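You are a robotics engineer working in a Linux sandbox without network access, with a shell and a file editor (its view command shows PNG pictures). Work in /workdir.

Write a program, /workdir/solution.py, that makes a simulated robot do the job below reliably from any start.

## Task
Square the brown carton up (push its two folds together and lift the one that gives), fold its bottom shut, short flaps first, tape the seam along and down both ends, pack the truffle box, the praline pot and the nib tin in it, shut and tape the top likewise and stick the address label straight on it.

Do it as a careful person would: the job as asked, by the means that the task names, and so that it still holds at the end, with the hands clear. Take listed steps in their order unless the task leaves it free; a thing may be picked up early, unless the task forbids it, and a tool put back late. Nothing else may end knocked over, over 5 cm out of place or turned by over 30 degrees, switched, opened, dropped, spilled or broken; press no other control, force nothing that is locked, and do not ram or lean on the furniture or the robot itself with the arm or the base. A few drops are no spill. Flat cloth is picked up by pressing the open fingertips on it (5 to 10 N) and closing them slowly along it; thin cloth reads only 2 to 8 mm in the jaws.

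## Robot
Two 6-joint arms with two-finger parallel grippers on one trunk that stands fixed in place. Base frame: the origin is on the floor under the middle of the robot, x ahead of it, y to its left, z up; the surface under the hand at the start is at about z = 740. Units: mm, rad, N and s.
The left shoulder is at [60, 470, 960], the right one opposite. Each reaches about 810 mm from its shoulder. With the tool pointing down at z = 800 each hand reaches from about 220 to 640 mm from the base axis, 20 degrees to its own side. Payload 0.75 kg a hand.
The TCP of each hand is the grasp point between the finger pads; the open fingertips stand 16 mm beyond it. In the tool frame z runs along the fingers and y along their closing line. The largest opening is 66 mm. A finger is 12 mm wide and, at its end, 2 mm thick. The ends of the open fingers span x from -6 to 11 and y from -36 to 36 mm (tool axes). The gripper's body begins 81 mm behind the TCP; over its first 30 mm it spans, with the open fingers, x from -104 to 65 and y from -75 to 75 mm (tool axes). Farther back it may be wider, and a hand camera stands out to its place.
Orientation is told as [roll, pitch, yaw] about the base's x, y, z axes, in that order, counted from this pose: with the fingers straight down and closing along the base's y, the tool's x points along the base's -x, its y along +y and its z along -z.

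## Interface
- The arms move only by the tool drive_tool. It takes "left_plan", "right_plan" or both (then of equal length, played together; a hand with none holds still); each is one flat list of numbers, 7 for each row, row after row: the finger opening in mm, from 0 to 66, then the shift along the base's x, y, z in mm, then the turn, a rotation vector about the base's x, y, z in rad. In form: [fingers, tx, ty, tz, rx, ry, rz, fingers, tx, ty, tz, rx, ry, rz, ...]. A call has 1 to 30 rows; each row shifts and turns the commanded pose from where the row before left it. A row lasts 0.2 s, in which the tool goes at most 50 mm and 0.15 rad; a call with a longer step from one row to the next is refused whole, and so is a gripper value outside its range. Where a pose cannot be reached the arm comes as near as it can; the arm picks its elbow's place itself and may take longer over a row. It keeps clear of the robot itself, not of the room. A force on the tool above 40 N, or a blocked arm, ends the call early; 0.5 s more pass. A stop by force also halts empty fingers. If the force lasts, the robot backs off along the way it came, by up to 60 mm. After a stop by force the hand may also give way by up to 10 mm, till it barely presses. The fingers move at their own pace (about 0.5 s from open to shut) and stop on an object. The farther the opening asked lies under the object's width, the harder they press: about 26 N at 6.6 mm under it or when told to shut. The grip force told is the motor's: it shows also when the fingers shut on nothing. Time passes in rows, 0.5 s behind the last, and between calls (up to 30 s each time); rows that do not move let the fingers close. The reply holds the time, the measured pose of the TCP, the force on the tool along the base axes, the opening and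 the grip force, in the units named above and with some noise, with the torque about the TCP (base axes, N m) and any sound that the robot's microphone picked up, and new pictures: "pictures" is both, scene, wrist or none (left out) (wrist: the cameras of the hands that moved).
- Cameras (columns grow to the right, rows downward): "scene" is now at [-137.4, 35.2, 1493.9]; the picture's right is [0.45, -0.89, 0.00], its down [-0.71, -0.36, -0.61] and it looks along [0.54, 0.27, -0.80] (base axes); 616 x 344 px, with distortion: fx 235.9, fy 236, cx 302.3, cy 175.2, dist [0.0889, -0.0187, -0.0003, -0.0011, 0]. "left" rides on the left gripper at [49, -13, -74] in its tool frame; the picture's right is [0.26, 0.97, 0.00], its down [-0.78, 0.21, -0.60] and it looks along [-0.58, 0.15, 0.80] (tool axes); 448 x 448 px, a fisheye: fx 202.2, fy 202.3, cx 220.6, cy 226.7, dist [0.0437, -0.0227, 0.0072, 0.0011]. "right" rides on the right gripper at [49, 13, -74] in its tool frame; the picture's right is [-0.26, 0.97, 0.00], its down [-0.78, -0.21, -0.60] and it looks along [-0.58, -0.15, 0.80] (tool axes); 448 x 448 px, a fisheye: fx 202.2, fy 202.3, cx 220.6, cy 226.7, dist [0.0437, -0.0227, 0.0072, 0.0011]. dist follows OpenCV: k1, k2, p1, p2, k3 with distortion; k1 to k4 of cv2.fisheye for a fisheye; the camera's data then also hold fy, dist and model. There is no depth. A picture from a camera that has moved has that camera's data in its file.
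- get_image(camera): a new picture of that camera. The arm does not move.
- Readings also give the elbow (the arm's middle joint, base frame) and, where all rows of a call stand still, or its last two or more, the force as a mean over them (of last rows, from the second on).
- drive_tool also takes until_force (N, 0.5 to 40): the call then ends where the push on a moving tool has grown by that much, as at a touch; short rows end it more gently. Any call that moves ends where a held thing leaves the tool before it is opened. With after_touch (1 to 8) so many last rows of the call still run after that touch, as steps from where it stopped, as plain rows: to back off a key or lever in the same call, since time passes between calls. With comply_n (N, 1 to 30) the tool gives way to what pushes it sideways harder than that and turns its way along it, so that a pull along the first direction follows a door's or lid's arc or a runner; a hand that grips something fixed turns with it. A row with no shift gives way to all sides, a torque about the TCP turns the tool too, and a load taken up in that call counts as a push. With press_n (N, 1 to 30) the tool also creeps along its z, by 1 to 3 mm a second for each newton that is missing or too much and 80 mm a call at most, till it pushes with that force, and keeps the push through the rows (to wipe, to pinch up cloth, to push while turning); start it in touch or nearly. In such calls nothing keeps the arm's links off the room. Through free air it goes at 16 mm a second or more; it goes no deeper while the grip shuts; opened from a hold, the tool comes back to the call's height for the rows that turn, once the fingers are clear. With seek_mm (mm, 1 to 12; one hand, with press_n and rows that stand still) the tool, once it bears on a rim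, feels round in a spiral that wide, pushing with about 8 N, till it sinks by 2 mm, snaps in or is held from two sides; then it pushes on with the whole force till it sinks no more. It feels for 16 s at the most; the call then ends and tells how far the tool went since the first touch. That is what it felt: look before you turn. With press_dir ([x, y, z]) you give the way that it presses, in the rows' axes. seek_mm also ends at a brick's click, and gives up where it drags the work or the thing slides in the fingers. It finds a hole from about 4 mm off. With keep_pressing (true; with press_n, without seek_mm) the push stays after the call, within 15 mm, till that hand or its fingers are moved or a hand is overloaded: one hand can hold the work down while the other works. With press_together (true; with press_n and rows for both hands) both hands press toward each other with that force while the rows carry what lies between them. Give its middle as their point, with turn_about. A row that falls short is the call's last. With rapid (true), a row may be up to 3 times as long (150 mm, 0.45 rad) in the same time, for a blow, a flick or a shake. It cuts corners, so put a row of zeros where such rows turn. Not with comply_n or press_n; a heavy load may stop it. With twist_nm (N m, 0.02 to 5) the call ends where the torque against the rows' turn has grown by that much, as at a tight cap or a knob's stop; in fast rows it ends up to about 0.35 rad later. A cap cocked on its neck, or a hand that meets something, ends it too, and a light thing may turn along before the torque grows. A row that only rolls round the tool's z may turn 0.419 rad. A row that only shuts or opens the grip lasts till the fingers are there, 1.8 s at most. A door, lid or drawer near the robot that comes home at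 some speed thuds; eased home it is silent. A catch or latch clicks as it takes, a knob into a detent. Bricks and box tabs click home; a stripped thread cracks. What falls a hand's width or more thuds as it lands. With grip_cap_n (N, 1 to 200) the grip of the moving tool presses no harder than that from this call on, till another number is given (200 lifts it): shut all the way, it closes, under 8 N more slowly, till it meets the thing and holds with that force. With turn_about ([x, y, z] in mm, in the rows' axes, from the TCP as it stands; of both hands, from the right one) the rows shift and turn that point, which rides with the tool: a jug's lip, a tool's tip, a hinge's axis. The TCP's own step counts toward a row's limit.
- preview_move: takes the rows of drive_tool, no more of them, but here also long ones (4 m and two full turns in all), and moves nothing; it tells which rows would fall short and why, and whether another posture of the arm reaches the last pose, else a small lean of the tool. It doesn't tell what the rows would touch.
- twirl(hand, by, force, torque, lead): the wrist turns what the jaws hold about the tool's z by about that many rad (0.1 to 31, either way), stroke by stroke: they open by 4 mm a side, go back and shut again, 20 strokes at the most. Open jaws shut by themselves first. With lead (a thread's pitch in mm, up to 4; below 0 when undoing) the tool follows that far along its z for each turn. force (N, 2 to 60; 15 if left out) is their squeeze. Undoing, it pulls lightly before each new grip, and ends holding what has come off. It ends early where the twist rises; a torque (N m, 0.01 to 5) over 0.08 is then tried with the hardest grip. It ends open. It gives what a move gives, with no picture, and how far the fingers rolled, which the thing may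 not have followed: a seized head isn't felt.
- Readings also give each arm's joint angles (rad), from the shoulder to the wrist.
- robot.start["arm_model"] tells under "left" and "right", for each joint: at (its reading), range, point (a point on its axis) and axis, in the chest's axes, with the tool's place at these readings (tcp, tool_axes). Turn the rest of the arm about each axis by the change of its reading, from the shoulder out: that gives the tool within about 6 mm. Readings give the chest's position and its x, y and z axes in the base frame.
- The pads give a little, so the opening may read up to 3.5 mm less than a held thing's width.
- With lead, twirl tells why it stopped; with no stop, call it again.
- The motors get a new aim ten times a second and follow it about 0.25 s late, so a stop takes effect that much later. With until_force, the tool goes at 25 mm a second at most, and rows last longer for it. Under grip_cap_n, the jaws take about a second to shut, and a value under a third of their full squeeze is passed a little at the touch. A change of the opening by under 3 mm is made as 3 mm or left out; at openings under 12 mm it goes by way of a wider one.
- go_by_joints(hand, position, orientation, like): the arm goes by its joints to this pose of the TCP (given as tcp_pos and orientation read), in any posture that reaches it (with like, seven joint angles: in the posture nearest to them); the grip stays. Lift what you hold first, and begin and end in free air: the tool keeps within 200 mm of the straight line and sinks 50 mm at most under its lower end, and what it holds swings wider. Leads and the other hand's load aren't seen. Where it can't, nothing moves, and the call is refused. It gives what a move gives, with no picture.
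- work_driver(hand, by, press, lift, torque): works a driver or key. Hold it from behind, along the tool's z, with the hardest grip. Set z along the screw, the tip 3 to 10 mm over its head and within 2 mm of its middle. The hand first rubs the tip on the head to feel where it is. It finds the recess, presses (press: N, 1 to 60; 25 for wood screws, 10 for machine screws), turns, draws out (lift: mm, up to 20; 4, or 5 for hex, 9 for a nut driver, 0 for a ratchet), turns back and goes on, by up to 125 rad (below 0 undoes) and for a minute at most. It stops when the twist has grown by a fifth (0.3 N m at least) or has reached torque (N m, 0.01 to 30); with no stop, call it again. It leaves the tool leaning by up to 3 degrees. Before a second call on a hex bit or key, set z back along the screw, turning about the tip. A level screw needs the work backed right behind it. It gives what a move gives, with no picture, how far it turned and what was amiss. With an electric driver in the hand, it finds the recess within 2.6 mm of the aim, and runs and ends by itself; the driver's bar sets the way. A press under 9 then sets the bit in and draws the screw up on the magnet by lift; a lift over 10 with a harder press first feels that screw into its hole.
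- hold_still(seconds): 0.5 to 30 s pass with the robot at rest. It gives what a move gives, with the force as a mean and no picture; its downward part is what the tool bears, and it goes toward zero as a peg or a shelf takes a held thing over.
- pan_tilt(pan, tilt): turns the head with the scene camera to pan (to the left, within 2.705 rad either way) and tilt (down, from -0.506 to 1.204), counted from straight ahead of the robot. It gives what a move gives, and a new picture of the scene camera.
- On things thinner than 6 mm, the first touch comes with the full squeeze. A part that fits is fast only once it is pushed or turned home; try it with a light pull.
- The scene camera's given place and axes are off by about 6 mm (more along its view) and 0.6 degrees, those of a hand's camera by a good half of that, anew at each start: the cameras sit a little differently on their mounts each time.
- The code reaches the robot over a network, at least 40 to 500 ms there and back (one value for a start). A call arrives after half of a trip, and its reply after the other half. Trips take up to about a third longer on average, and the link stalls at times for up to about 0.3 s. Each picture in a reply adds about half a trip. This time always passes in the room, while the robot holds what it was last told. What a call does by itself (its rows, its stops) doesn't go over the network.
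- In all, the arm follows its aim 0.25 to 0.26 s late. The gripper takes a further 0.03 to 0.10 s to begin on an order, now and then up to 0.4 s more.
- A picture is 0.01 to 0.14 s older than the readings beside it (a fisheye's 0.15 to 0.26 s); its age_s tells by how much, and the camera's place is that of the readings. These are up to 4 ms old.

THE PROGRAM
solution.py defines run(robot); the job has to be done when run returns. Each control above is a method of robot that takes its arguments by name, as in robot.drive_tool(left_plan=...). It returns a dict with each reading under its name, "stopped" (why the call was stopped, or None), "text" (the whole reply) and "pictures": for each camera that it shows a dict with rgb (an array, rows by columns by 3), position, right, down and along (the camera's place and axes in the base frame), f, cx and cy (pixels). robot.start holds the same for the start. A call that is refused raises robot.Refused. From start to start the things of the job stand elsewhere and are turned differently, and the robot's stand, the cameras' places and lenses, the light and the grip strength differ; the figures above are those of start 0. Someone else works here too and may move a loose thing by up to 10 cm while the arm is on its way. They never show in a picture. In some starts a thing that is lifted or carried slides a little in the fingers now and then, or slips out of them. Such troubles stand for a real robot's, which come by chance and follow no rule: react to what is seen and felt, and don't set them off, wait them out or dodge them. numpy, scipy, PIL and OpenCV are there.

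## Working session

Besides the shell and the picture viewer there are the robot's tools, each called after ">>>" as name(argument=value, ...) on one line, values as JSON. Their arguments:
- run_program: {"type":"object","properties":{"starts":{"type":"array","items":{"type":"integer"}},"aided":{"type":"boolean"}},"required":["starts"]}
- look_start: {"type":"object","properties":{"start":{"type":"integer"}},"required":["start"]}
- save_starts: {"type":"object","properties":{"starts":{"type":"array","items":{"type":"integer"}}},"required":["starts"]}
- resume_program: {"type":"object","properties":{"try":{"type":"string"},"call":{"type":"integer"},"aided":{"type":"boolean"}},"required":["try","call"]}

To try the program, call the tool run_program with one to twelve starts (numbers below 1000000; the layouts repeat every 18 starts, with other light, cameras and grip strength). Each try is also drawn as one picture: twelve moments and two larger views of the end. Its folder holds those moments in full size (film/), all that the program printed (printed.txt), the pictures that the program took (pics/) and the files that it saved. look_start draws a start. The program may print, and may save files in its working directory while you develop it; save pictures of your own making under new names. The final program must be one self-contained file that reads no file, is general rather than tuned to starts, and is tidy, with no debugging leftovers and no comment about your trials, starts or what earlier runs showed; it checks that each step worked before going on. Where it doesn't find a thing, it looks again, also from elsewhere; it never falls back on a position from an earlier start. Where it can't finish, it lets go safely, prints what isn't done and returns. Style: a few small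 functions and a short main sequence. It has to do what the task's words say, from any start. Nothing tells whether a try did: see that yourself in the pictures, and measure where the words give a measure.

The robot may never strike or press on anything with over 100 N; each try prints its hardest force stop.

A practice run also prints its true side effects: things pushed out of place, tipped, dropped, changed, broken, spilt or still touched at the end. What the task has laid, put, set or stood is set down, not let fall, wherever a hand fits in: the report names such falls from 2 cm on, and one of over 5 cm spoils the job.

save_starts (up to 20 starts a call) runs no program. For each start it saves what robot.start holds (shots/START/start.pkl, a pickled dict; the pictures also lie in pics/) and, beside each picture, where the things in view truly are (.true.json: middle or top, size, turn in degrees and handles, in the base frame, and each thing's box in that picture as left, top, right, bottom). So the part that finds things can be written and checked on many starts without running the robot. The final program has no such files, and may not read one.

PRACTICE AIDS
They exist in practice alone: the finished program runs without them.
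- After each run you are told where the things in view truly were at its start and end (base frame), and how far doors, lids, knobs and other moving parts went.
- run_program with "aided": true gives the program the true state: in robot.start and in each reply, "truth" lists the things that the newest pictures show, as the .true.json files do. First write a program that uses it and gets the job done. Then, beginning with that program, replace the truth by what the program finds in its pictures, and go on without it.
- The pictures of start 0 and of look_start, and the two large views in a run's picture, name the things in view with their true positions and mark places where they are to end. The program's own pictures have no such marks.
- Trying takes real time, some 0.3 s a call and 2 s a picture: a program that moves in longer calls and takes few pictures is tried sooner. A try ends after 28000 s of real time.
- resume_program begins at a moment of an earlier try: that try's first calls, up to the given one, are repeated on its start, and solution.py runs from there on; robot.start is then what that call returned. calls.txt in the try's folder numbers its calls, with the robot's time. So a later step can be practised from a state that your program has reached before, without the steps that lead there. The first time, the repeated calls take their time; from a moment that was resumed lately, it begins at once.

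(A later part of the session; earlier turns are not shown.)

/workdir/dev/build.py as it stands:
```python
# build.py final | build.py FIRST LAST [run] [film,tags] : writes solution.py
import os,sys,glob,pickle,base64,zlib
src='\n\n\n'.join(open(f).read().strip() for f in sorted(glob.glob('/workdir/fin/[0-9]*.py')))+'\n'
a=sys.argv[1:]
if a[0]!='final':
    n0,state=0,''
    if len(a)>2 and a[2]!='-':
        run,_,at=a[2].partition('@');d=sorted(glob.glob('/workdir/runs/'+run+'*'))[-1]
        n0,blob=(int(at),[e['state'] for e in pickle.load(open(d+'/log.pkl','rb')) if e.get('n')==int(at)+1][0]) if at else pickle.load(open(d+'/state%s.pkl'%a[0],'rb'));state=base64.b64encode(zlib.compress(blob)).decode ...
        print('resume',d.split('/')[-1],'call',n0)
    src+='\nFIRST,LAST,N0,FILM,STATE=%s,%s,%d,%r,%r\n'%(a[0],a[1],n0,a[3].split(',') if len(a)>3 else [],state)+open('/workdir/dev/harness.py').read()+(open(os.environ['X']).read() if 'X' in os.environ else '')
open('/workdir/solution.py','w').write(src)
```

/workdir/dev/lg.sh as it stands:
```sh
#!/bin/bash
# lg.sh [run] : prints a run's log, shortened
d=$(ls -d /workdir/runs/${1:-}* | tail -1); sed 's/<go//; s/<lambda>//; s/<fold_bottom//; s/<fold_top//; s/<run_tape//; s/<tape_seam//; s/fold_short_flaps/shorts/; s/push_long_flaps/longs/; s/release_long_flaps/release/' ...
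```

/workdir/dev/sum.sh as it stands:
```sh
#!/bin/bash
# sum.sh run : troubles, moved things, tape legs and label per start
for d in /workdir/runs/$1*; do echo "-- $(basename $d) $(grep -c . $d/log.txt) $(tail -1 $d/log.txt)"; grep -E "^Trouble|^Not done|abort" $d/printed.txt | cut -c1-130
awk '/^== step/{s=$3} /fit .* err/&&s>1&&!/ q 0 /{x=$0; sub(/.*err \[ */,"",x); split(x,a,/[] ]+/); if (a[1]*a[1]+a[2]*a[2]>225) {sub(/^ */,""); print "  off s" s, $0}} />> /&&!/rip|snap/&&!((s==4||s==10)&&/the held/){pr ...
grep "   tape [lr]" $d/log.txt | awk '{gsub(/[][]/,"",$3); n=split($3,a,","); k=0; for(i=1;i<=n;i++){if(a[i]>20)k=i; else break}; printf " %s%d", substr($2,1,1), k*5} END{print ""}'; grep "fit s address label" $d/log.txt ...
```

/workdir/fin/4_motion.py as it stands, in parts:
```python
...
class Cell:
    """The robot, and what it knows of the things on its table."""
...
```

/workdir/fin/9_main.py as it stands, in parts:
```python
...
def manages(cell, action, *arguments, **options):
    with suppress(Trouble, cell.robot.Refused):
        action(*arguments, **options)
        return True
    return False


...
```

>>> run_program(starts=[36,38,39,40,42,43,45,51], aided=true)

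```text
start 36: the program ran to its end; ended at 1286 s after 626 calls; force stops 0; side effects: none; picture: runs/087_start36/film.png
truly, at the start (base frame, mm): truffle box middle [578.0, 88.0, 757.0], turned 3.0 degrees; brown carton inside top [438.0, -55.0, 818.0], turned -90.0 degrees; praline pot middle [405.0, 134.0, 773.0], turned 6.0 degrees; nib tin middle [380.0, 346.0, 776.0], turned 5.0 degrees; address label middle [615.0, 200.0, 815.0], turned -90.0 degrees; brown carton front bottom flap middle [394.0, -55.0, 742.0], turned to 0.0 degrees (shut 90.0, open 0.0); brown carton back bottom flap middle [394.0, -205.0, 751.0], turned to 0.0 degrees (shut 90.0, open 0.0); brown carton left bottom flap middle [398.0, -20.0, 748.0], turned to 0.0 degrees (shut 90.0, open 0.0); brown carton back wall middle [480.0, -205.0, 751.0], turned to 178.0 degrees (shut 90.0, open 0.0); brown carton left wall middle [480.0, -20.0, 748.0], turned to 2.0 degrees (shut 90.0, open 0.0); label feeder middle [641.0, 200.0, 777.0], turned -90.0 degrees; brown carton left top flap middle [562.0, -20.0, 748.0], turned to 0.0 degrees (shut 90.0, open 0.0); brown carton front top flap middle [566.0, -55.0, 742.0], turned to 0.0 degrees (shut 90.0, open 0.0); brown carton back top flap middle [566.0, -205.0, 751.0], turned to 0.0 degrees (shut 90.0, open 0.0)
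truly, at the end (base frame, mm): brown carton middle [461.0, -112.0, 790.0], turned -55.0 degrees; address label middle [427.0, -140.0, 840.0], turned -145.0 degrees; brown carton right top flap middle [441.0, -219.0, 834.0], turned to 89.9 degrees (shut 90.0, open 0.0); brown carton back top flap middle [369.0, -183.0, 838.0], turned to 90.2 degrees (shut 90.0, open 0.0); brown carton back wall middle [338.0, -205.0, 790.0], turned to 91.8 degrees (shut 90.0, open 0.0); brown carton right wall middle [464.0, -250.0, 790.0], turned to 88.2 degrees (shut 90.0, open 0.0); red tape gun middle [505.0, -464.0, 769.0], turned 20.0 degrees; brown carton front top flap middle [429.0, -134.0, 838.0], turned to 90.2 degrees (shut 90.0, open 0.0); brown carton left top flap middle [357.0, -98.0, 834.0], turned to 89.9 degrees (shut 90.0, open 0.0)
truly, parts that move: brown carton front bottom flap turns from 90 (shut) to 0 (open) degrees: 0 at the start, 0 to 90.3 on the way, 90 at the end; brown carton back bottom flap turns from 90 (shut) to 0 (open) degrees: 0 at the start, 0 to 90.3 on the way, 90 at the end; brown carton left bottom flap turns from 90 (shut) to 0 (open) degrees: 0 at the start, 0 to 145.7 on the way, 89.7 at the end; brown carton back wall turns from 90 (shut) to 0 (open) degrees: 178 at the start, 45 to 178 on the way, 91.8 at the end; brown carton left wall turns from 90 (shut) to 0 (open) degrees: 2 at the start, 2 to 135 on the way, 88.2 at the end; brown carton left top flap turns from 90 (shut) to 0 (open) degrees: 0 at the start, -0.2 to 99.9 on the way, 89.9 at the end; brown carton front top flap turns from 90 (shut) to 0 (open) degrees: 0 at the start, -0.2 to 90.3 on the way, 90.2 at the end; brown carton back top flap turns from 90 (shut) to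 0 (open) degrees: 0 at the start, -0.1 to 90.4 on the way, 90.2 at the end

start 38: the program ran to its end; ended at 1354 s after 654 calls; force stops 0; side effects: none; picture: runs/087_start38/film.png
truly, at the start (base frame, mm): truffle box middle [585.0, 83.0, 757.0], turned -62.0 degrees; brown carton inside top [469.0, -113.0, 818.0], turned -89.0 degrees; praline pot middle [472.0, 274.0, 773.0], turned 31.0 degrees; nib tin middle [414.0, 148.0, 776.0], turned 168.0 degrees; address label middle [616.0, 263.0, 815.0], turned -122.0 degrees; tasting cup middle [360.0, 860.0, 759.0], turned -90.0 degrees; tasting cup middle [460.0, 860.0, 759.0], turned -90.0 degrees; tasting cup middle [360.0, 960.0, 759.0], turned -90.0 degrees; name sign middle [570.0, 805.0, 778.0], turned -90.0 degrees; tasting cup middle [460.0, 960.0, 759.0], turned -90.0 degrees; name sign middle [570.0, 865.0, 778.0], turned -90.0 degrees; brown carton left bottom flap middle [429.0, -79.0, 748.0], turned to 0.0 degrees (shut 90.0, open 0.0); brown carton front bottom flap middle [425.0, -114.0, 742.0], turned to 0.0 degrees (shut 90.0, open 0.0); brown carton back bottom flap middle [427.0, -264.0, 751.0], turned to 0.0 degrees (shut 90.0, open 0.0); name sign middle [570.0, 925.0, 778.0], turned -90.0 degrees; sign holder middle [570.0, 895.0, 748.0], turned -90.0 degrees
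truly, at the end (base frame, mm): brown carton middle [458.0, -120.0, 790.0], turned -54.0 degrees; address label middle [418.0, -144.0, 840.0], turned -144.0 degrees; brown carton right top flap middle [439.0, -226.0, 834.0], turned to 89.9 degrees (shut 90.0, open 0.0); brown carton back top flap middle [366.0, -189.0, 838.0], turned to 90.2 degrees (shut 90.0, open 0.0); brown carton back wall middle [335.0, -212.0, 790.0], turned to 90.9 degrees (shut 90.0, open 0.0); brown carton right wall middle [462.0, -257.0, 790.0], turned to 89.1 degrees (shut 90.0, open 0.0); brown carton front top flap middle [427.0, -142.0, 838.0], turned to 90.2 degrees (shut 90.0, open 0.0); red tape gun middle [560.0, -444.0, 769.0], turned 17.0 degrees; brown carton left top flap middle [354.0, -106.0, 834.0], turned to 89.9 degrees (shut 90.0, open 0.0); brown carton left wall middle [331.0, -75.0, 790.0], turned to 89.1 degrees (shut 90.0, open 0.0)
truly, parts that move: brown carton left bottom flap turns from 90 (shut) to 0 (open) degrees: 0 at the start, 0 to 146.2 on the way, 89.7 at the end; brown carton front bottom flap turns from 90 (shut) to 0 (open) degrees: 0 at the start, 0 to 90.3 on the way, 90 at the end; brown carton back bottom flap turns from 90 (shut) to 0 (open) degrees: 0 at the start, 0 to 90.3 on the way, 90 at the end; brown carton left wall turns from 90 (shut) to 0 (open) degrees: 2 at the start, 2 to 135 on the way, 89.1 at the end; brown carton back wall turns from 90 (shut) to 0 (open) degrees: 178 at the start, 45 to 178 on the way, 90.9 at the end; brown carton left top flap turns from 90 (shut) to 0 (open) degrees: 0 at the start, 0 to 99.9 on the way, 89.9 at the end; brown carton back top flap turns from 90 (shut) to 0 (open) degrees: 0 at the start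, -0.2 to 90.9 on the way, 90.2 at the end; brown carton front top flap turns from 90 (shut) to 0 (open) degrees: 0 at the start, -0.4 to 90.3 on the way, 90.2 at the end
Trouble with packing the truffle box: stopped in row 12 (left hand): the held thing left the tool; the commanded pose is now the measured one.

start 39: the program ran to its end; ended at 1747 s after 706 calls; force stops 0; side effects: none; picture: runs/087_start39/film.png
truly, at the start (base frame, mm): brown carton middle [437.0, -92.0, 742.0], turned -69.0 degrees; truffle box middle [464.0, 281.0, 757.0], turned 29.0 degrees; brown carton inside top [398.0, -107.0, 818.0], turned -69.0 degrees; praline pot middle [399.0, 171.0, 773.0], turned 175.0 degrees; nib tin middle [342.0, 308.0, 776.0], turned 168.0 degrees; address label middle [641.0, 169.0, 815.0], turned -61.0 degrees; brown carton left bottom flap middle [348.0, -89.0, 748.0], turned to 0.0 degrees (shut 90.0, open 0.0); brown carton front bottom flap middle [357.0, -123.0, 742.0], turned to 0.0 degrees (shut 90.0, open 0.0); brown carton left wall middle [425.0, -59.0, 748.0], turned to 2.0 degrees (shut 90.0, open 0.0); brown carton back bottom flap middle [411.0, -263.0, 751.0], turned to 0.0 degrees (shut 90.0, open 0.0); brown carton back wall middle [491.0, -232.0, 751.0], turned to 178.0 degrees (shut 90.0, open 0.0); brown carton left top flap middle [501.0, -30.0, 748.0], turned to 0.0 degrees (shut 90.0, open 0.0); brown carton front top flap middle [518.0, -61.0, 742.0], turned to 0.0 degrees (shut 90.0, open 0.0); brown carton back top flap middle [572.0, -201.0, 751.0], turned to 0.0 degrees (shut 90.0, open 0.0); label feeder middle [664.0, 182.0, 777.0], turned -61.0 degrees
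truly, at the end (base frame, mm): brown carton middle [459.0, -123.0, 790.0], turned -57.0 degrees; address label middle [421.0, -153.0, 840.0], turned -146.0 degrees; brown carton right top flap middle [435.0, -230.0, 834.0], turned to 89.9 degrees (shut 90.0, open 0.0); brown carton back top flap middle [365.0, -190.0, 838.0], turned to 90.1 degrees (shut 90.0, open 0.0); brown carton right wall middle [456.0, -261.0, 790.0], turned to 87.5 degrees (shut 90.0, open 0.0); brown carton back wall middle [333.0, -211.0, 790.0], turned to 92.5 degrees (shut 90.0, open 0.0); brown carton front top flap middle [427.0, -143.0, 838.0], turned to 90.2 degrees (shut 90.0, open 0.0); brown carton left top flap middle [358.0, -104.0, 834.0], turned to 89.9 degrees (shut 90.0, open 0.0); red tape gun middle [620.0, -479.0, 769.0], turned 16.0 degrees
truly, parts that move: brown carton left bottom flap turns from 90 (shut) to 0 (open) degrees: 0 at the start, 0 to 147.4 on the way, 89.7 at the end; brown carton front bottom flap turns from 90 (shut) to 0 (open) degrees: 0 at the start, 0 to 90.3 on the way, 90 at the end; brown carton left wall turns from 90 (shut) to 0 (open) degrees: 2 at the start, 2 to 135 on the way, 87.5 at the end; brown carton back bottom flap turns from 90 (shut) to 0 (open) degrees: 0 at the start, 0 to 90.3 on the way, 90 at the end; brown carton back wall turns from 90 (shut) to 0 (open) degrees: 178 at the start, 45 to 178 on the way, 92.5 at the end; brown carton left top flap turns from 90 (shut) to 0 (open) degrees: 0 at the start, 0 to 99.8 on the way, 89.9 at the end; brown carton front top flap turns from 90 (shut) to 0 (open) degrees: 0 at the start, -0.5 to 90.3 on the way, 90.2 at the end; brown carton back top flap turns from 90 (shut) to 0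 (open) degrees: 0 at the start, -0.4 to 90.4 on the way, 90.1 at the end
Trouble with squaring the carton up: the carton has not stayed square.
Trouble with squaring the carton up: the left arm cannot reach its aim.
Trouble with squaring the carton up: the carton has not opened.

start 40: the program ran to its end; ended at 1327 s after 634 calls; force stops 0; side effects: order label is still touched; order label does not stay where it was left; picture: runs/087_start40/film.png
truly, at the start (base frame, mm): brown carton middle [368.0, -149.0, 742.0], turned -78.0 degrees; truffle box middle [473.0, 243.0, 757.0], turned -52.0 degrees; brown carton inside top [327.0, -158.0, 818.0], turned -78.0 degrees; praline pot middle [446.0, 106.0, 773.0], turned 103.0 degrees; nib tin middle [310.0, 284.0, 776.0], turned -172.0 degrees; address label middle [591.0, 36.0, 815.0], turned -64.0 degrees; brown carton left bottom flap middle [280.0, -132.0, 748.0], turned to 0.0 degrees (shut 90.0, open 0.0); brown carton front bottom flap middle [284.0, -167.0, 742.0], turned to 0.0 degrees (shut 90.0, open 0.0); brown carton left wall middle [361.0, -115.0, 748.0], turned to 2.0 degrees (shut 90.0, open 0.0); brown carton left top flap middle [441.0, -97.0, 748.0], turned to 0.0 degrees (shut 90.0, open 0.0); brown carton back bottom flap middle [316.0, -314.0, 751.0], turned to 0.0 degrees (shut 90.0, open 0.0); brown carton front top flap middle [453.0, -131.0, 742.0], turned to 0.0 degrees (shut 90.0, open 0.0); brown carton back wall middle [400.0, -296.0, 751.0], turned to 178.0 degrees (shut 90.0, open 0.0); label feeder middle [615.0, 47.0, 777.0], turned -64.0 degrees; brown carton back top flap middle [484.0, -277.0, 751.0], turned to 0.0 degrees (shut 90.0,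 open 0.0)
truly, at the end (base frame, mm): brown carton middle [468.0, -137.0, 790.0], turned -60.0 degrees; address label middle [306.0, 392.0, 1003.0], turned 0.0 degrees; brown carton right top flap middle [438.0, -243.0, 834.0], turned to 89.9 degrees (shut 90.0, open 0.0); brown carton back top flap middle [371.0, -200.0, 838.0], turned to 90.2 degrees (shut 90.0, open 0.0); brown carton right wall middle [458.0, -275.0, 790.0], turned to 87.5 degrees (shut 90.0, open 0.0); brown carton back wall middle [338.0, -220.0, 790.0], turned to 92.5 degrees (shut 90.0, open 0.0); red tape gun middle [494.0, -451.0, 769.0], turned 16.0 degrees; brown carton front top flap middle [434.0, -156.0, 838.0], turned to 90.2 degrees (shut 90.0, open 0.0); brown carton left top flap middle [367.0, -114.0, 834.0], turned to 89.9 degrees (shut 90.0, open 0.0); brown carton left wall middle [347.0, -82.0, 790.0], turned to 87.5 degrees (shut 90.0, open 0.0)
truly, parts that move: brown carton left bottom flap turns from 90 (shut) to 0 (open) degrees: 0 at the start, 0 to 149 on the way, 89.7 at the end; brown carton front bottom flap turns from 90 (shut) to 0 (open) degrees: 0 at the start, 0 to 90.3 on the way, 90 at the end; brown carton left wall turns from 90 (shut) to 0 (open) degrees: 2 at the start, 2 to 135 on the way, 87.5 at the end; brown carton left top flap turns from 90 (shut) to 0 (open) degrees: 0 at the start, -0.5 to 99.9 on the way, 89.9 at the end; brown carton back bottom flap turns from 90 (shut) to 0 (open) degrees: 0 at the start, 0 to 90.3 on the way, 90 at the end; brown carton front top flap turns from 90 (shut) to 0 (open) degrees: 0 at the start, 0 to 90.3 on the way, 90.2 at the end; brown carton back wall turns from 90 (shut) to 0 (open) degrees: 178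 at the start, 45 to 178 on the way, 92.5 at the end; brown carton back top flap turns from 90 (shut) to 0 (open) degrees: 0 at the start, -1.6 to 90.4 on the way, 90.2 at the end
Trouble with sticking the label on: the left arm cannot reach its aim.
Trouble with sticking the label on: the label does not lie flat on the carton.
Trouble with sticking the label on: the label does not lie flat on the carton.
Trouble with sticking the label on: the label does not lie flat on the carton.
Not done: sticking the label on.

start 42: the program ran to its end; ended at 1334 s after 632 calls; force stops 0; side effects: none; picture: runs/087_start42/film.png
truly, at the start (base frame, mm): brown carton middle [395.0, -111.0, 742.0], turned -66.0 degrees; truffle box middle [475.0, 250.0, 757.0], turned 8.0 degrees; brown carton inside top [356.0, -128.0, 818.0], turned -66.0 degrees; praline pot middle [395.0, 113.0, 773.0], turned 51.0 degrees; nib tin middle [266.0, 304.0, 776.0], turned -92.0 degrees; address label middle [569.0, 57.0, 815.0], turned -67.0 degrees; brown carton left bottom flap middle [305.0, -112.0, 748.0], turned to 0.0 degrees (shut 90.0, open 0.0); brown carton front bottom flap middle [316.0, -146.0, 742.0], turned to 0.0 degrees (shut 90.0, open 0.0); brown carton left wall middle [380.0, -79.0, 748.0], turned to 2.0 degrees (shut 90.0, open 0.0); brown carton back bottom flap middle [377.0, -283.0, 751.0], turned to 0.0 degrees (shut 90.0, open 0.0); brown carton left top flap middle [456.0, -45.0, 748.0], turned to 0.0 degrees (shut 90.0, open 0.0); brown carton back wall middle [455.0, -248.0, 751.0], turned to 178.0 degrees (shut 90.0, open 0.0); brown carton front top flap middle [474.0, -76.0, 742.0], turned to 0.0 degrees (shut 90.0, open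 0.0); brown carton back top flap middle [534.0, -213.0, 751.0], turned to 0.0 degrees (shut 90.0, open 0.0); label feeder middle [593.0, 67.0, 777.0], turned -67.0 degrees
truly, at the end (base frame, mm): brown carton middle [455.0, -114.0, 790.0], turned -55.0 degrees; address label middle [422.0, -138.0, 840.0], turned -145.0 degrees; brown carton right top flap middle [434.0, -221.0, 834.0], turned to 89.9 degrees (shut 90.0, open 0.0); brown carton back top flap middle [362.0, -184.0, 838.0], turned to 90.2 degrees (shut 90.0, open 0.0); brown carton back wall middle [331.0, -206.0, 790.0], turned to 91.6 degrees (shut 90.0, open 0.0); brown carton right wall middle [457.0, -252.0, 790.0], turned to 88.4 degrees (shut 90.0, open 0.0); brown carton front top flap middle [423.0, -136.0, 838.0], turned to 90.2 degrees (shut 90.0, open 0.0); red tape gun middle [554.0, -441.0, 769.0], turned 13.0 degrees; brown carton left top flap middle [352.0, -99.0, 834.0], turned to 89.9 degrees (shut 90.0, open 0.0)
truly, parts that move: brown carton left bottom flap turns from 90 (shut) to 0 (open) degrees: 0 at the start, 0 to 147.3 on the way, 89.7 at the end; brown carton front bottom flap turns from 90 (shut) to 0 (open) degrees: 0 at the start, 0 to 90.3 on the way, 90 at the end; brown carton left wall turns from 90 (shut) to 0 (open) degrees: 2 at the start, 2 to 135 on the way, 88.4 at the end; brown carton back bottom flap turns from 90 (shut) to 0 (open) degrees: 0 at the start, -0.2 to 90.3 on the way, 90 at the end; brown carton left top flap turns from 90 (shut) to 0 (open) degrees: 0 at the start, -0.2 to 99.8 on the way, 89.9 at the end; brown carton back wall turns from 90 (shut) to 0 (open) degrees: 178 at the start, 45 to 178 on the way, 91.6 at the end; brown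 carton front top flap turns from 90 (shut) to 0 (open) degrees: 0 at the start, 0 to 90.3 on the way, 90.2 at the end; brown carton back top flap turns from 90 (shut) to 0 (open) degrees: 0 at the start, -0.7 to 90.4 on the way, 90.2 at the end

start 43: the program ran to its end; ended at 1507 s after 714 calls; force stops 0; side effects: none; picture: runs/087_start43/film.png
truly, at the start (base frame, mm): truffle box middle [474.0, 111.0, 757.0], turned -94.0 degrees; brown carton inside top [421.0, -100.0, 818.0], turned -96.0 degrees; praline pot middle [469.0, 268.0, 773.0], turned -172.0 degrees; nib tin middle [387.0, 317.0, 776.0], turned 5.0 degrees; address label middle [638.0, 196.0, 815.0], turned -106.0 degrees; brown carton front bottom flap middle [377.0, -96.0, 742.0], turned to 0.0 degrees (shut 90.0, open 0.0); brown carton back bottom flap middle [360.0, -245.0, 751.0], turned to 0.0 degrees (shut 90.0, open 0.0); brown carton left bottom flap middle [384.0, -61.0, 748.0], turned to 0.0 degrees (shut 90.0, open 0.0); brown carton back wall middle [446.0, -254.0, 751.0], turned to 178.0 degrees (shut 90.0, open 0.0); brown carton left wall middle [466.0, -70.0, 748.0], turned to 2.0 degrees (shut 90.0, open 0.0); tasting cup middle [310.0, 910.0, 759.0], turned -90.0 degrees; tasting cup middle [410.0, 910.0, 759.0], turned -90.0 degrees; brown carton left top flap middle [548.0, -79.0, 748.0], turned to 0.0 degrees (shut 90.0, open 0.0); brown carton front top flap middle [548.0, -115.0, 742.0], turned to 0.0 degrees (shut 90.0, open 0.0); brown carton back top flap middle [532.0, -264.0, 751.0], turned to 0.0 degrees (shut 90.0, open 0.0); name sign middle [520.0, 855.0, 778.0], turned -90.0 degrees
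truly, at the end (base frame, mm): brown carton middle [458.0, -119.0, 790.0], turned -58.0 degrees; address label middle [418.0, -143.0, 840.0], turned -148.0 degrees; brown carton right top flap middle [433.0, -225.0, 834.0], turned to 89.9 degrees (shut 90.0, open 0.0); brown carton back top flap middle [363.0, -185.0, 838.0], turned to 90.1 degrees (shut 90.0, open 0.0); brown carton right wall middle [455.0, -257.0, 790.0], turned to 88.3 degrees (shut 90.0, open 0.0); brown carton back wall middle [331.0, -205.0, 790.0], turned to 91.7 degrees (shut 90.0, open 0.0); red tape gun middle [491.0, -490.0, 769.0], turned 24.0 degrees; brown carton front top flap middle [426.0, -140.0, 838.0], turned to 90.2 degrees (shut 90.0, open 0.0); brown carton left top flap middle [356.0, -100.0, 834.0], turned to 89.8 degrees (shut 90.0, open 0.0)
truly, parts that move: brown carton front bottom flap turns from 90 (shut) to 0 (open) degrees: 0 at the start, 0 to 90.3 on the way, 90 at the end; brown carton back bottom flap turns from 90 (shut) to 0 (open) degrees: 0 at the start, 0 to 90.3 on the way, 90 at the end; brown carton left bottom flap turns from 90 (shut) to 0 (open) degrees: 0 at the start, 0 to 147.2 on the way, 89.7 at the end; brown carton back wall turns from 90 (shut) to 0 (open) degrees: 178 at the start, 45 to 178 on the way, 91.7 at the end; brown carton left wall turns from 90 (shut) to 0 (open) degrees: 2 at the start, 2 to 135 on the way, 88.3 at the end; brown carton left top flap turns from 90 (shut) to 0 (open) degrees: 0 at the start, -0.3 to 99.8 on the way, 89.8 at the end; brown carton front top flap turns from 90 (shut) to 0 (open) degrees: 0 at the start, 0 to 90.3 on the way, 90.2 at the end; brown carton back top flap turns from 90 (shut) to 0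 (open) degrees: 0 at the start, -2.3 to 90.5 on the way, 90.1 at the end
Trouble with taping the top: stopped in row 24 (right hand): the held thing left the tool; the commanded pose is now the measured one.

start 45: the program ran to its end; ended at 1351 s after 635 calls; force stops 0; side effects: none; picture: runs/087_start45/film.png
truly, at the start (base frame, mm): brown carton middle [480.0, -68.0, 742.0], turned -82.0 degrees; truffle box middle [342.0, 144.0, 757.0], turned -13.0 degrees; brown carton inside top [438.0, -73.0, 818.0], turned -82.0 degrees; praline pot middle [603.0, 88.0, 773.0], turned 32.0 degrees; nib tin middle [338.0, 292.0, 776.0], turned 52.0 degrees; address label middle [477.0, 260.0, 815.0], turned -86.0 degrees; label feeder middle [503.0, 262.0, 777.0], turned -86.0 degrees; brown carton front bottom flap middle [394.0, -79.0, 742.0], turned to 0.0 degrees (shut 90.0, open 0.0); brown carton left bottom flap middle [393.0, -44.0, 748.0], turned to 0.0 degrees (shut 90.0, open 0.0); brown carton back bottom flap middle [414.0, -228.0, 751.0], turned to 0.0 degrees (shut 90.0, open 0.0); brown carton left wall middle [475.0, -33.0, 748.0], turned to 2.0 degrees (shut 90.0, open 0.0); brown carton back wall middle [500.0, -216.0, 751.0], turned to 178.0 degrees (shut 90.0, open 0.0); brown carton left top flap middle [557.0, -22.0, 748.0], turned to 0.0 degrees (shut 90.0, open 0.0); brown carton front top flap middle [565.0, -56.0, 742.0], turned to 0.0 degrees (shut 90.0, open 0.0); brown carton back top flap middle [585.0, -205.0, 751.0], turned to 0.0 degrees (shut 90.0, open 0.0)
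truly, at the end (base frame, mm): brown carton middle [458.0, -120.0, 790.0], turned -56.0 degrees; address label middle [420.0, -148.0, 840.0], turned -146.0 degrees; brown carton right top flap middle [436.0, -227.0, 834.0], turned to 89.9 degrees (shut 90.0, open 0.0); brown carton back top flap middle [365.0, -190.0, 838.0], turned to 90.2 degrees (shut 90.0, open 0.0); red tape gun middle [443.0, -516.0, 769.0], turned -4.0 degrees; brown carton back wall middle [334.0, -211.0, 790.0], turned to 92.2 degrees (shut 90.0, open 0.0); brown carton right wall middle [459.0, -258.0, 790.0], turned to 87.8 degrees (shut 90.0, open 0.0); label feeder middle [503.0, 262.0, 777.0], turned -86.0 degrees; brown carton front top flap middle [426.0, -142.0, 838.0], turned to 90.2 degrees (shut 90.0, open 0.0); brown carton left top flap middle [355.0, -104.0, 834.0], turned to 89.9 degrees (shut 90.0, open 0.0)
truly, parts that move: brown carton front bottom flap turns from 90 (shut) to 0 (open) degrees: 0 at the start, 0 to 90.3 on the way, 90 at the end; brown carton left bottom flap turns from 90 (shut) to 0 (open) degrees: 0 at the start, 0 to 145.9 on the way, 89.7 at the end; brown carton back bottom flap turns from 90 (shut) to 0 (open) degrees: 0 at the start, 0 to 90.3 on the way, 90 at the end; brown carton left wall turns from 90 (shut) to 0 (open) degrees: 2 at the start, 2 to 135 on the way, 87.8 at the end; brown carton back wall turns from 90 (shut) to 0 (open) degrees: 178 at the start, 45 to 178 on the way, 92.2 at the end; brown carton left top flap turns from 90 (shut) to 0 (open) degrees: 0 at the start, 0 to 99.9 on the way, 89.9 at the end; brown carton front top flap turns from 90 (shut) to 0 (open) degrees: 0 at the start, -0.4 to 90.3 on the way, 90.2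 at the end; brown carton back top flap turns from 90 (shut) to 0 (open) degrees: 0 at the start, -1.2 to 90.4 on the way, 90.2 at the end

start 51: the program ran to its end; ended at 1298 s after 627 calls; force stops 0; side effects: none; picture: runs/087_start51/film.png
truly, at the start (base frame, mm): brown carton middle [430.0, -105.0, 742.0], turned -90.0 degrees; truffle box middle [485.0, 156.0, 757.0], turned 97.0 degrees; brown carton inside top [388.0, -105.0, 818.0], turned -90.0 degrees; praline pot middle [336.0, 164.0, 773.0], turned -71.0 degrees; nib tin middle [350.0, 289.0, 776.0], turned 134.0 degrees; address label middle [565.0, 150.0, 815.0], turned -90.0 degrees; brown carton left bottom flap middle [348.0, -70.0, 748.0], turned to 0.0 degrees (shut 90.0, open 0.0); brown carton front bottom flap middle [344.0, -105.0, 742.0], turned to 0.0 degrees (shut 90.0, open 0.0); brown carton left wall middle [430.0, -70.0, 748.0], turned to 2.0 degrees (shut 90.0, open 0.0); brown carton back bottom flap middle [344.0, -255.0, 751.0], turned to 0.0 degrees (shut 90.0, open 0.0); brown carton left top flap middle [512.0, -70.0, 748.0], turned to 0.0 degrees (shut 90.0, open 0.0); brown carton front top flap middle [516.0, -105.0, 742.0], turned to 0.0 degrees (shut 90.0, open 0.0); brown carton back wall middle [430.0, -255.0, 751.0], turned to 178.0 degrees (shut 90.0, open 0.0); brown carton back top flap middle [516.0, -255.0, 751.0], turned to 0.0 degrees (shut 90.0, open 0.0); label feeder middle [591.0, 150.0, 777.0], turned -90.0 degrees
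truly, at the end (base frame, mm): brown carton middle [456.0, -117.0, 790.0], turned -56.0 degrees; address label middle [421.0, -144.0, 840.0], turned -146.0 degrees; brown carton right top flap middle [435.0, -224.0, 834.0], turned to 89.9 degrees (shut 90.0, open 0.0); brown carton back top flap middle [364.0, -187.0, 838.0], turned to 90.2 degrees (shut 90.0, open 0.0); red tape gun middle [456.0, -517.0, 769.0], turned 10.0 degrees; brown carton right wall middle [457.0, -255.0, 790.0], turned to 87.5 degrees (shut 90.0, open 0.0); brown carton back wall middle [333.0, -208.0, 790.0], turned to 92.5 degrees (shut 90.0, open 0.0); brown carton front top flap middle [424.0, -138.0, 838.0], turned to 90.2 degrees (shut 90.0, open 0.0); brown carton left top flap middle [354.0, -101.0, 834.0], turned to 89.9 degrees (shut 90.0, open 0.0)
truly, parts that move: brown carton left bottom flap turns from 90 (shut) to 0 (open) degrees: 0 at the start, 0 to 147.1 on the way, 89.7 at the end; brown carton front bottom flap turns from 90 (shut) to 0 (open) degrees: 0 at the start, 0 to 90.3 on the way, 90 at the end; brown carton left wall turns from 90 (shut) to 0 (open) degrees: 2 at the start, 2 to 135 on the way, 87.5 at the end; brown carton back bottom flap turns from 90 (shut) to 0 (open) degrees: 0 at the start, 0 to 90.3 on the way, 90 at the end; brown carton left top flap turns from 90 (shut) to 0 (open) degrees: 0 at the start, -0.1 to 99.9 on the way, 89.9 at the end; brown carton front top flap turns from 90 (shut) to 0 (open) degrees: 0 at the start, -1.8 to 90.3 on the way, 90.2 at the end; brown carton back wall turns from 90 (shut) to 0 (open) degrees: 178 at the start, 45 to 178 on the way, 92.5 at the end; brown carton back top flap turns from 90 (shut) to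 0 (open) degrees: 0 at the start, -0.4 to 90.4 on the way, 90.2 at the end
```

```bash
cd /workdir; bash dev/sum.sh 087 | grep -v -E "^Trouble|^Not done|the held thing|require|raise" | cut -c1-110; echo; bash dev/lg.sh 087_start40 | awk '/== step 12/{f=1} f' | head -34 | grep -v -E "^ +[~^]" | cut -c1-130
```

```text
-- 087_start36 618 == end call 626 cpu 36
 l40 r60 l40 r65
  626 fit s address label [425,-145,125] q 71 err [-1.8 -5.1 -0. ] z840
-- 087_start38 671 == end call 654 cpu 53
  off s2 104 fit s carton [422,-215,89,90] q 15 err [ -4.9 -36.1  -0.6  -2.3] z819
  off s7 313 fit s truffle box [520,-447,288] q 26 err [ -55.9 -528.    -9.8] z757
  off s7 315 fit l truffle box [505,-448,287] q 10 err [ -70.6 -528.7  -11.1] z757
  off s7 315 fit l truffle box [550,112,201] q 56 err [-26.   31.5  83.4] z757
 l35 r40 l35 r40
  654 fit s address label [414,-143,125] q 71 err [-3.5  0.9 -0.7] z840
-- 087_start39 755 == end call 706 cpu 66
  off s2 108 fit s carton [426,-209,94,84] q 30 err [  0.1 -17.9   1.3  42.7] z793
  off s2 113 fit s carton [393,-265,92,120] q 58 err [-33.  -73.6  -0.5  78.9] z793
  off s2 127 fit s carton [396,-260,93,121] q 55 err [-32.7 -74.5  -0.5  79.9] z792
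 l40 r55 l40 r65
  706 fit s address label [416,-149,125] q 71 err [-4.6  3.9  1.2] z840
-- 087_start40 684 == end call 634 cpu 70
  off s2 114 fit s carton [388,-216,84,85] q 27 err [ -1.2 -29.5   0.3  -7. ] z819
 l40 r35 l40 r35
  630 fit s address label [431,-159,120] q 0 err [ 127.7 -551.2   31.1] z1007
-- 087_start42 627 == end call 632 cpu 34
 l60 r60 l65 r65
  632 fit s address label [422,-135,126] q 67 err [-0.3  3.4  1. ] z840
-- 087_start43 742 == end call 714 cpu 45
  off s2 105 fit s carton [411,-214,91,90] q 23 err [ -2.6 -36.6   0.3  -2.3] z819
  s7       held [100] slip [0,-4,0,-3,-1,-2] vs truth [-1,1,0] tilt 5
  s9       held [52] slip [0,-5,0,1,0,4] vs truth [-5,2,17] tilt 6
  s9       held [69] slip [-1,-5,0,1,0,10] vs truth [-5,1,11] tilt 6
  s9       held [50] slip [-7,-2,0,-1,-1,8] vs truth [-5,-2,14] tilt 6
  s11    >> heard: thud
 l40 r40 l35 r40
  714 fit s address label [414,-143,122] q 71 err [-4.2  0.5  0.4] z840
-- 087_start45 637 == end call 635 cpu 34
 l40 r40 l40 r40
  635 fit s address label [419,-146,125] q 71 err [-0.5  1.8  0.6] z840
-- 087_start51 627 == end call 627 cpu 35
  off s2 103 fit s carton [408,-216,84,90] q 21 err [ -2.9 -45.9   0.1  -2.6] z819
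 l40 r40 l40 r40
  627 fit s address label [419,-146,124] q 69 err [-1.7 -2.3  0.1] z840

== step 12 sticking the label on call 598 cpu 52
  599 fit s address label [592,42,26] q 100 err [ 0.9  6.2 -0.1] z815
600 travel<take_label L[493,25,845] e[0,-6,3] F[-3,3,3] w24.0 
  601 fit s address label [595,42,26] q 84 err [ 3.9  5.7 -0.2] z815
  602 fit l address label [590,41,25] q 41 err [-0.7  4.6 -0.8] z815
603 take_label<lay_label L[513,22,817] e[-2,-2,0] F[-6,7,8] w24.0 
604 take_label<lay_label L[541,16,818] e[1,-2,1] F[-6,7,6] w24.0 
605 take_label<lay_label L[542,15,824] e[2,-3,7] F[-6,4,9] w0.3 
606 take_label<lay_label L[461,-17,859] e[2,4,-8] F[5,-9,-6] w0.3 
607 take_label<lay_label L[460,-17,922] e[1,4,-5] F[3,-7,-4] w0.3 
  609 fit s carton [405,-174,120,87] q 93 err [ 1.7  4.2  0.3 -0.8] z790
  File "solution.py", line 713, in play
    require(min(margin(q) for q, *_ in track) > 0, f"the {arm.hand} arm cannot reach its aim")
  File "solution.py", line 25, in require
    raise Trouble(complaint)
<run_path>.Trouble: the left arm cannot reach its aim

610 manages<stand_back R[318,-430,1069] e[1,-1,2] F[4,0,3] w65.9 
611 travel<park R[321,-430,1055] e[1,0,-5] F[-4,0,-5] w65.9 
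612 manages<stand_back L[460,-16,921] e[0,1,-1] F[1,-1,-4] w30.2 
613 travel<park L[317,433,1069] e[-3,3,9] F[6,-1,3] w30.2 
  614 fit s carton [405,-174,120,87] q 92 err [ 1.8  4.3  0.1 -1. ] z790
  614 fit s carton [404,-174,120,87] q 62 err [ 1.2  4.7  0.1 -0.5] z790
  614 fit s carton [404,-174,120,87] q 68 err [ 1.3  4.5  0.2 -0.8] z790
  614 fit s carton [404,-174,120,87] q 70 err [ 1.2  4.7  0.1 -0.6] z790
  614 fit s carton [404,-174,120,87] q 87 err [ 1.4  4.7 -0.  -0.6] z790
  614 fit s carton [405,-174,120,87] q 93 err [ 1.8  4.4  0.1 -0.9] z790
== step 12 sticking the label on call 614 cpu 58
  615 fit s carton [405,-174,120,87] q 93 err [ 1.8  4.3  0.1 -0.9] z790
  616 fit s address label [431,-159,120] q 0 err [ 136.6 -572.1   30.1] z1015
  File "solution.py", line 1541, in stick_label
```

```bash
cd /workdir && bash dev/lg.sh 087_start39 | awk '/== step 2/{f=1} /== step 3/{f=0} f' | grep -v -E "^ +[~^]|File|raise|require|^$|manages|<park" | awk '/fit/{if($1==l){x=$0;next}; if(x)print x; x=""; l=$1; print; next} {if(x)print x; x=""; print}' | cut -c1-135 | sed -n '8,75p'
```

```text
79 drag_into_place<square_up R[399,-175,769] e[0,-5,2] F[-9,-12,24] w64.6 
80 drag_into_place<square_up R[398,-170,824] e[0,0,-2] F[0,1,-5] w66.0 
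  82 fit s carton [400,-175,94,2] q 100 err [-4.6  3.1 -0.   0. ] z747
83 travel<square_up L[383,26,849] e[-3,1,-1] F[-6,7,1] w66.0 
84 travel<square_up R[417,-377,840] e[2,1,1] F[-4,0,0] w66.0 
  85 fit s carton [400,-175,94,2] q 100 err [-4.2  2.9 -0.3  0. ] z746
86 square_up L[385,23,771] e[-1,-1,-1] F[0,-1,3] w66.0 R[411,-379,771] e[-4,-1,-2] F[0,0,3] w66.0 
87 square_up L[385,23,762] e[-1,-1,0] F[0,0,3] w66.0 R[411,-380,761] e[-4,-1,-1] F[-4,-1,3] w66.0 
88 square_up L[384,25,754] e[-1,2,-2] F[-4,2,14] w65.5 
89 square_up R[417,-354,761] e[5,-14,-1] F[-4,-7,4] w66.0 
90 square_up R[422,-323,859] e[12,-16,3] F[0,-5,-2] w66.0 
91 square_up L[389,25,759] e[3,7,-4] F[-8,12,0] w66.0 R[417,-317,863] e[7,-5,2] F[0,-3,-4] w66.0 
92 square_up L[395,-9,759] e[7,9,-4] F[-8,13,0] w66.0 R[419,-340,878] e[7,-4,4] F[1,-3,-4] w66.0 
93 square_up L[397,-39,758] e[6,8,-4] F[-5,10,1] w66.0 R[419,-355,890] e[6,-4,4] F[0,-2,-5] w66.0 
94 square_up L[400,-60,757] e[8,7,-4] F[6,-6,-5] w66.0 R[418,-346,905] e[6,-5,4] F[0,-2,-3] w66.0 
95 square_up L[401,-84,756] e[7,6,-2] F[1,2,2] w66.0 R[417,-333,910] e[6,-3,4] F[0,-2,-4] w66.0 
96 square_up L[403,-88,756] e[9,7,-1] F[1,3,2] w66.0 R[417,-313,907] e[8,-7,4] F[-3,-4,4] w66.0 
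  97 fit s carton [421,-204,95,96] q 100 err [-1.3  2.5  0.6 -2. ] z822
98 square_up L[391,-34,946] e[1,1,0] F[0,-2,-4] w66.0 
99 overbend<square_up L[412,-110,942] e[2,1,3] F[-6,9,0] w66.0 
100 overbend<square_up L[409,-110,918] e[-1,0,-1] F[-2,2,2] w66.0 
101 overbend<square_up L[409,-108,903] e[-1,3,-8] F[0,1,3] w66.0 
102 overbend<square_up L[399,-18,858] e[-3,2,-9] F[5,-6,-4] w66.0 R[428,-222,867] e[5,0,2] F[-5,-3,2] w66.0 
104 overbend<square_up L[404,-27,918] e[1,2,-1] F[1,-2,-4] w66.0 
106 overbend<square_up R[442,-407,951] e[5,0,3] F[1,0,-4] w66.0 
107 overbend<square_up R[442,-407,952] e[5,0,4] F[2,1,-4] w66.0 
  108 fit s carton [426,-209,94,84] q 30 err [  0.1 -17.9   1.3  42.7] z793
  108 fit s carton [425,-190,93,39] q 98 err [-1.2  1.6  0.9 -1.7] z793
<run_path>.Trouble: the carton has not stayed square
  113 fit s carton [425,-190,93,40] q 95 err [-1.5  2.   0.6 -1.4] z793
  113 fit s carton [393,-265,92,120] q 58 err [-33.  -73.6  -0.5  78.9] z793
== step 2 squaring the carton up call 113 cpu 21
114 travel<square_up L[415,-6,846] e[0,0,-4] F[-6,7,1] w66.0 
115 travel<square_up R[435,-379,929] e[0,0,-1] F[-4,0,1] w66.0 
  116 fit s carton [425,-191,93,39] q 94 err [-1.2  0.8  0.7 -1.8] z793
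117 square_up L[415,-7,769] e[0,0,-3] F[-1,1,2] w66.0 R[437,-379,863] e[2,1,-1] F[2,0,2] w66.0 
118 square_up L[416,-9,763] e[1,0,1] F[-4,6,3] w66.0 R[434,-379,854] e[-1,0,0] F[1,0,2] w66.0 
119 square_up L[415,-7,753] e[0,1,-3] F[3,-4,17] w65.8 
120 square_up R[435,-355,853] e[2,-13,-1] F[-6,-8,6] w66.0 
121 square_up R[436,-349,859] e[3,-10,4] F[1,-6,1] w66.0 
122 square_up L[416,-9,758] e[1,4,-5] F[-8,13,0] w66.0 R[434,-348,862] e[1,-4,1] F[0,-1,-3] w66.0 
<run_path>.Trouble: the left arm cannot reach its aim
  127 fit s carton [428,-184,94,39] q 98 err [-1.1  1.7  0.6 -1.8] z792
  127 fit s carton [396,-260,93,121] q 55 err [-32.7 -74.5  -0.5  79.9] z792
== step 2 squaring the carton up call 127 cpu 30
128 travel<square_up L[416,-3,856] e[-1,-3,6] F[0,0,2] w66.0 
129 travel<square_up R[438,-372,927] e[-2,3,-2] F[-6,0,0] w66.0 
  130 fit s carton [428,-185,94,39] q 97 err [-0.9  1.2  0.6 -1.9] z792
131 square_up L[414,-3,771] e[-2,-1,-1] F[0,-2,1] w66.0 R[440,-373,862] e[0,1,0] F[1,-1,3] w66.0 
132 square_up L[415,-4,761] e[-1,-1,-1] F[-8,10,3] w66.0 R[439,-373,850] e[-1,2,-2] F[-1,0,2] w66.0 
133 square_up L[415,-1,754] e[-1,2,-2] F[-4,4,15] w66.0 
134 square_up R[439,-347,849] e[1,-11,-3] F[0,-6,2] w66.0 
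135 square_up R[440,-339,858] e[3,-7,3] F[0,-2,-3] w66.0 
136 square_up L[417,-6,763] e[1,2,0] F[-8,10,1] w66.0 R[439,-341,861] e[1,-2,1] F[0,0,-6] w66.0 
137 square_up L[424,-38,784] e[6,-3,21] F[-11,14,8] w66.0 R[439,-355,877] e[0,-1,2] F[-1,1,-5] w66.0 
138 square_up L[424,-59,770] e[4,0,8] F[2,-2,3] w65.8 R[439,-363,888] e[0,-1,2] F[0,0,-5] w66.0 
139 square_up L[426,-73,764] e[5,0,4] F[8,-7,0] w66.0 R[439,-349,903] e[0,-1,2] F[0,0,-5] w66.0 
140 square_up L[428,-92,764] e[6,-1,6] F[0,1,5] w66.0 R[438,-333,907] e[0,-2,1] F[1,-1,-4] w66.0 
141 square_up L[427,-96,764] e[5,-2,6] F[0,0,5] w66.0 R[437,-308,903] e[1,-1,0] F[-6,-1,0] w66.0 
  142 fit s carton [434,-197,95,87] q 35 err [-8.4 71.5  0.3 85.3] z746
  142 fit s carton [444,-296,95,123] q 46 err [  1.6 -27.7   0.5 -58.9] z746
  143 fit s carton [434,-197,95,87] q 35 err [-8.3 70.9  0.2 85.1] z746
  143 fit s carton [376,-225,97,70] q 53 err [-65.9  43.7   2.3  67.6] z746
<run_path>.Trouble: the carton has not opened
  149 fit s carton [393,-227,96,65] q 55 err [-48.8  40.7   1.9  59.4] z751
  149 fit s carton [445,-298,96,122] q 40 err [  3.4 -29.9   1.9 -63.9] z751
== step 2 squaring the carton up call 149 cpu 44
  150 fit s carton [438,-265,94,6] q 97 err [-3.6  3.4 -0.2  0. ] z751
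```

```bash
cd /workdir && cat > dev/x_slow.py <<'EOF'
def mv(cell,ways,f=Cell.move,**k):
    g=sys._getframe(2)
    if g.f_code.co_name=='overbend' and all(isinstance(w,list) for w in ways.values()):
        for aims in zip(*ways.values()): f(cell,dict(zip(ways,aims)),**dict(k,hold=0))
    else: f(cell,ways,**k)
Cell.move=mv
def attempt(cell,name,step): return manages(cell,step,cell)
EOF
X=dev/x_slow.py python3 dev/build.py 2 2 087_start39 mv,overbend
```

```text
resume 087_start39 call 72
```

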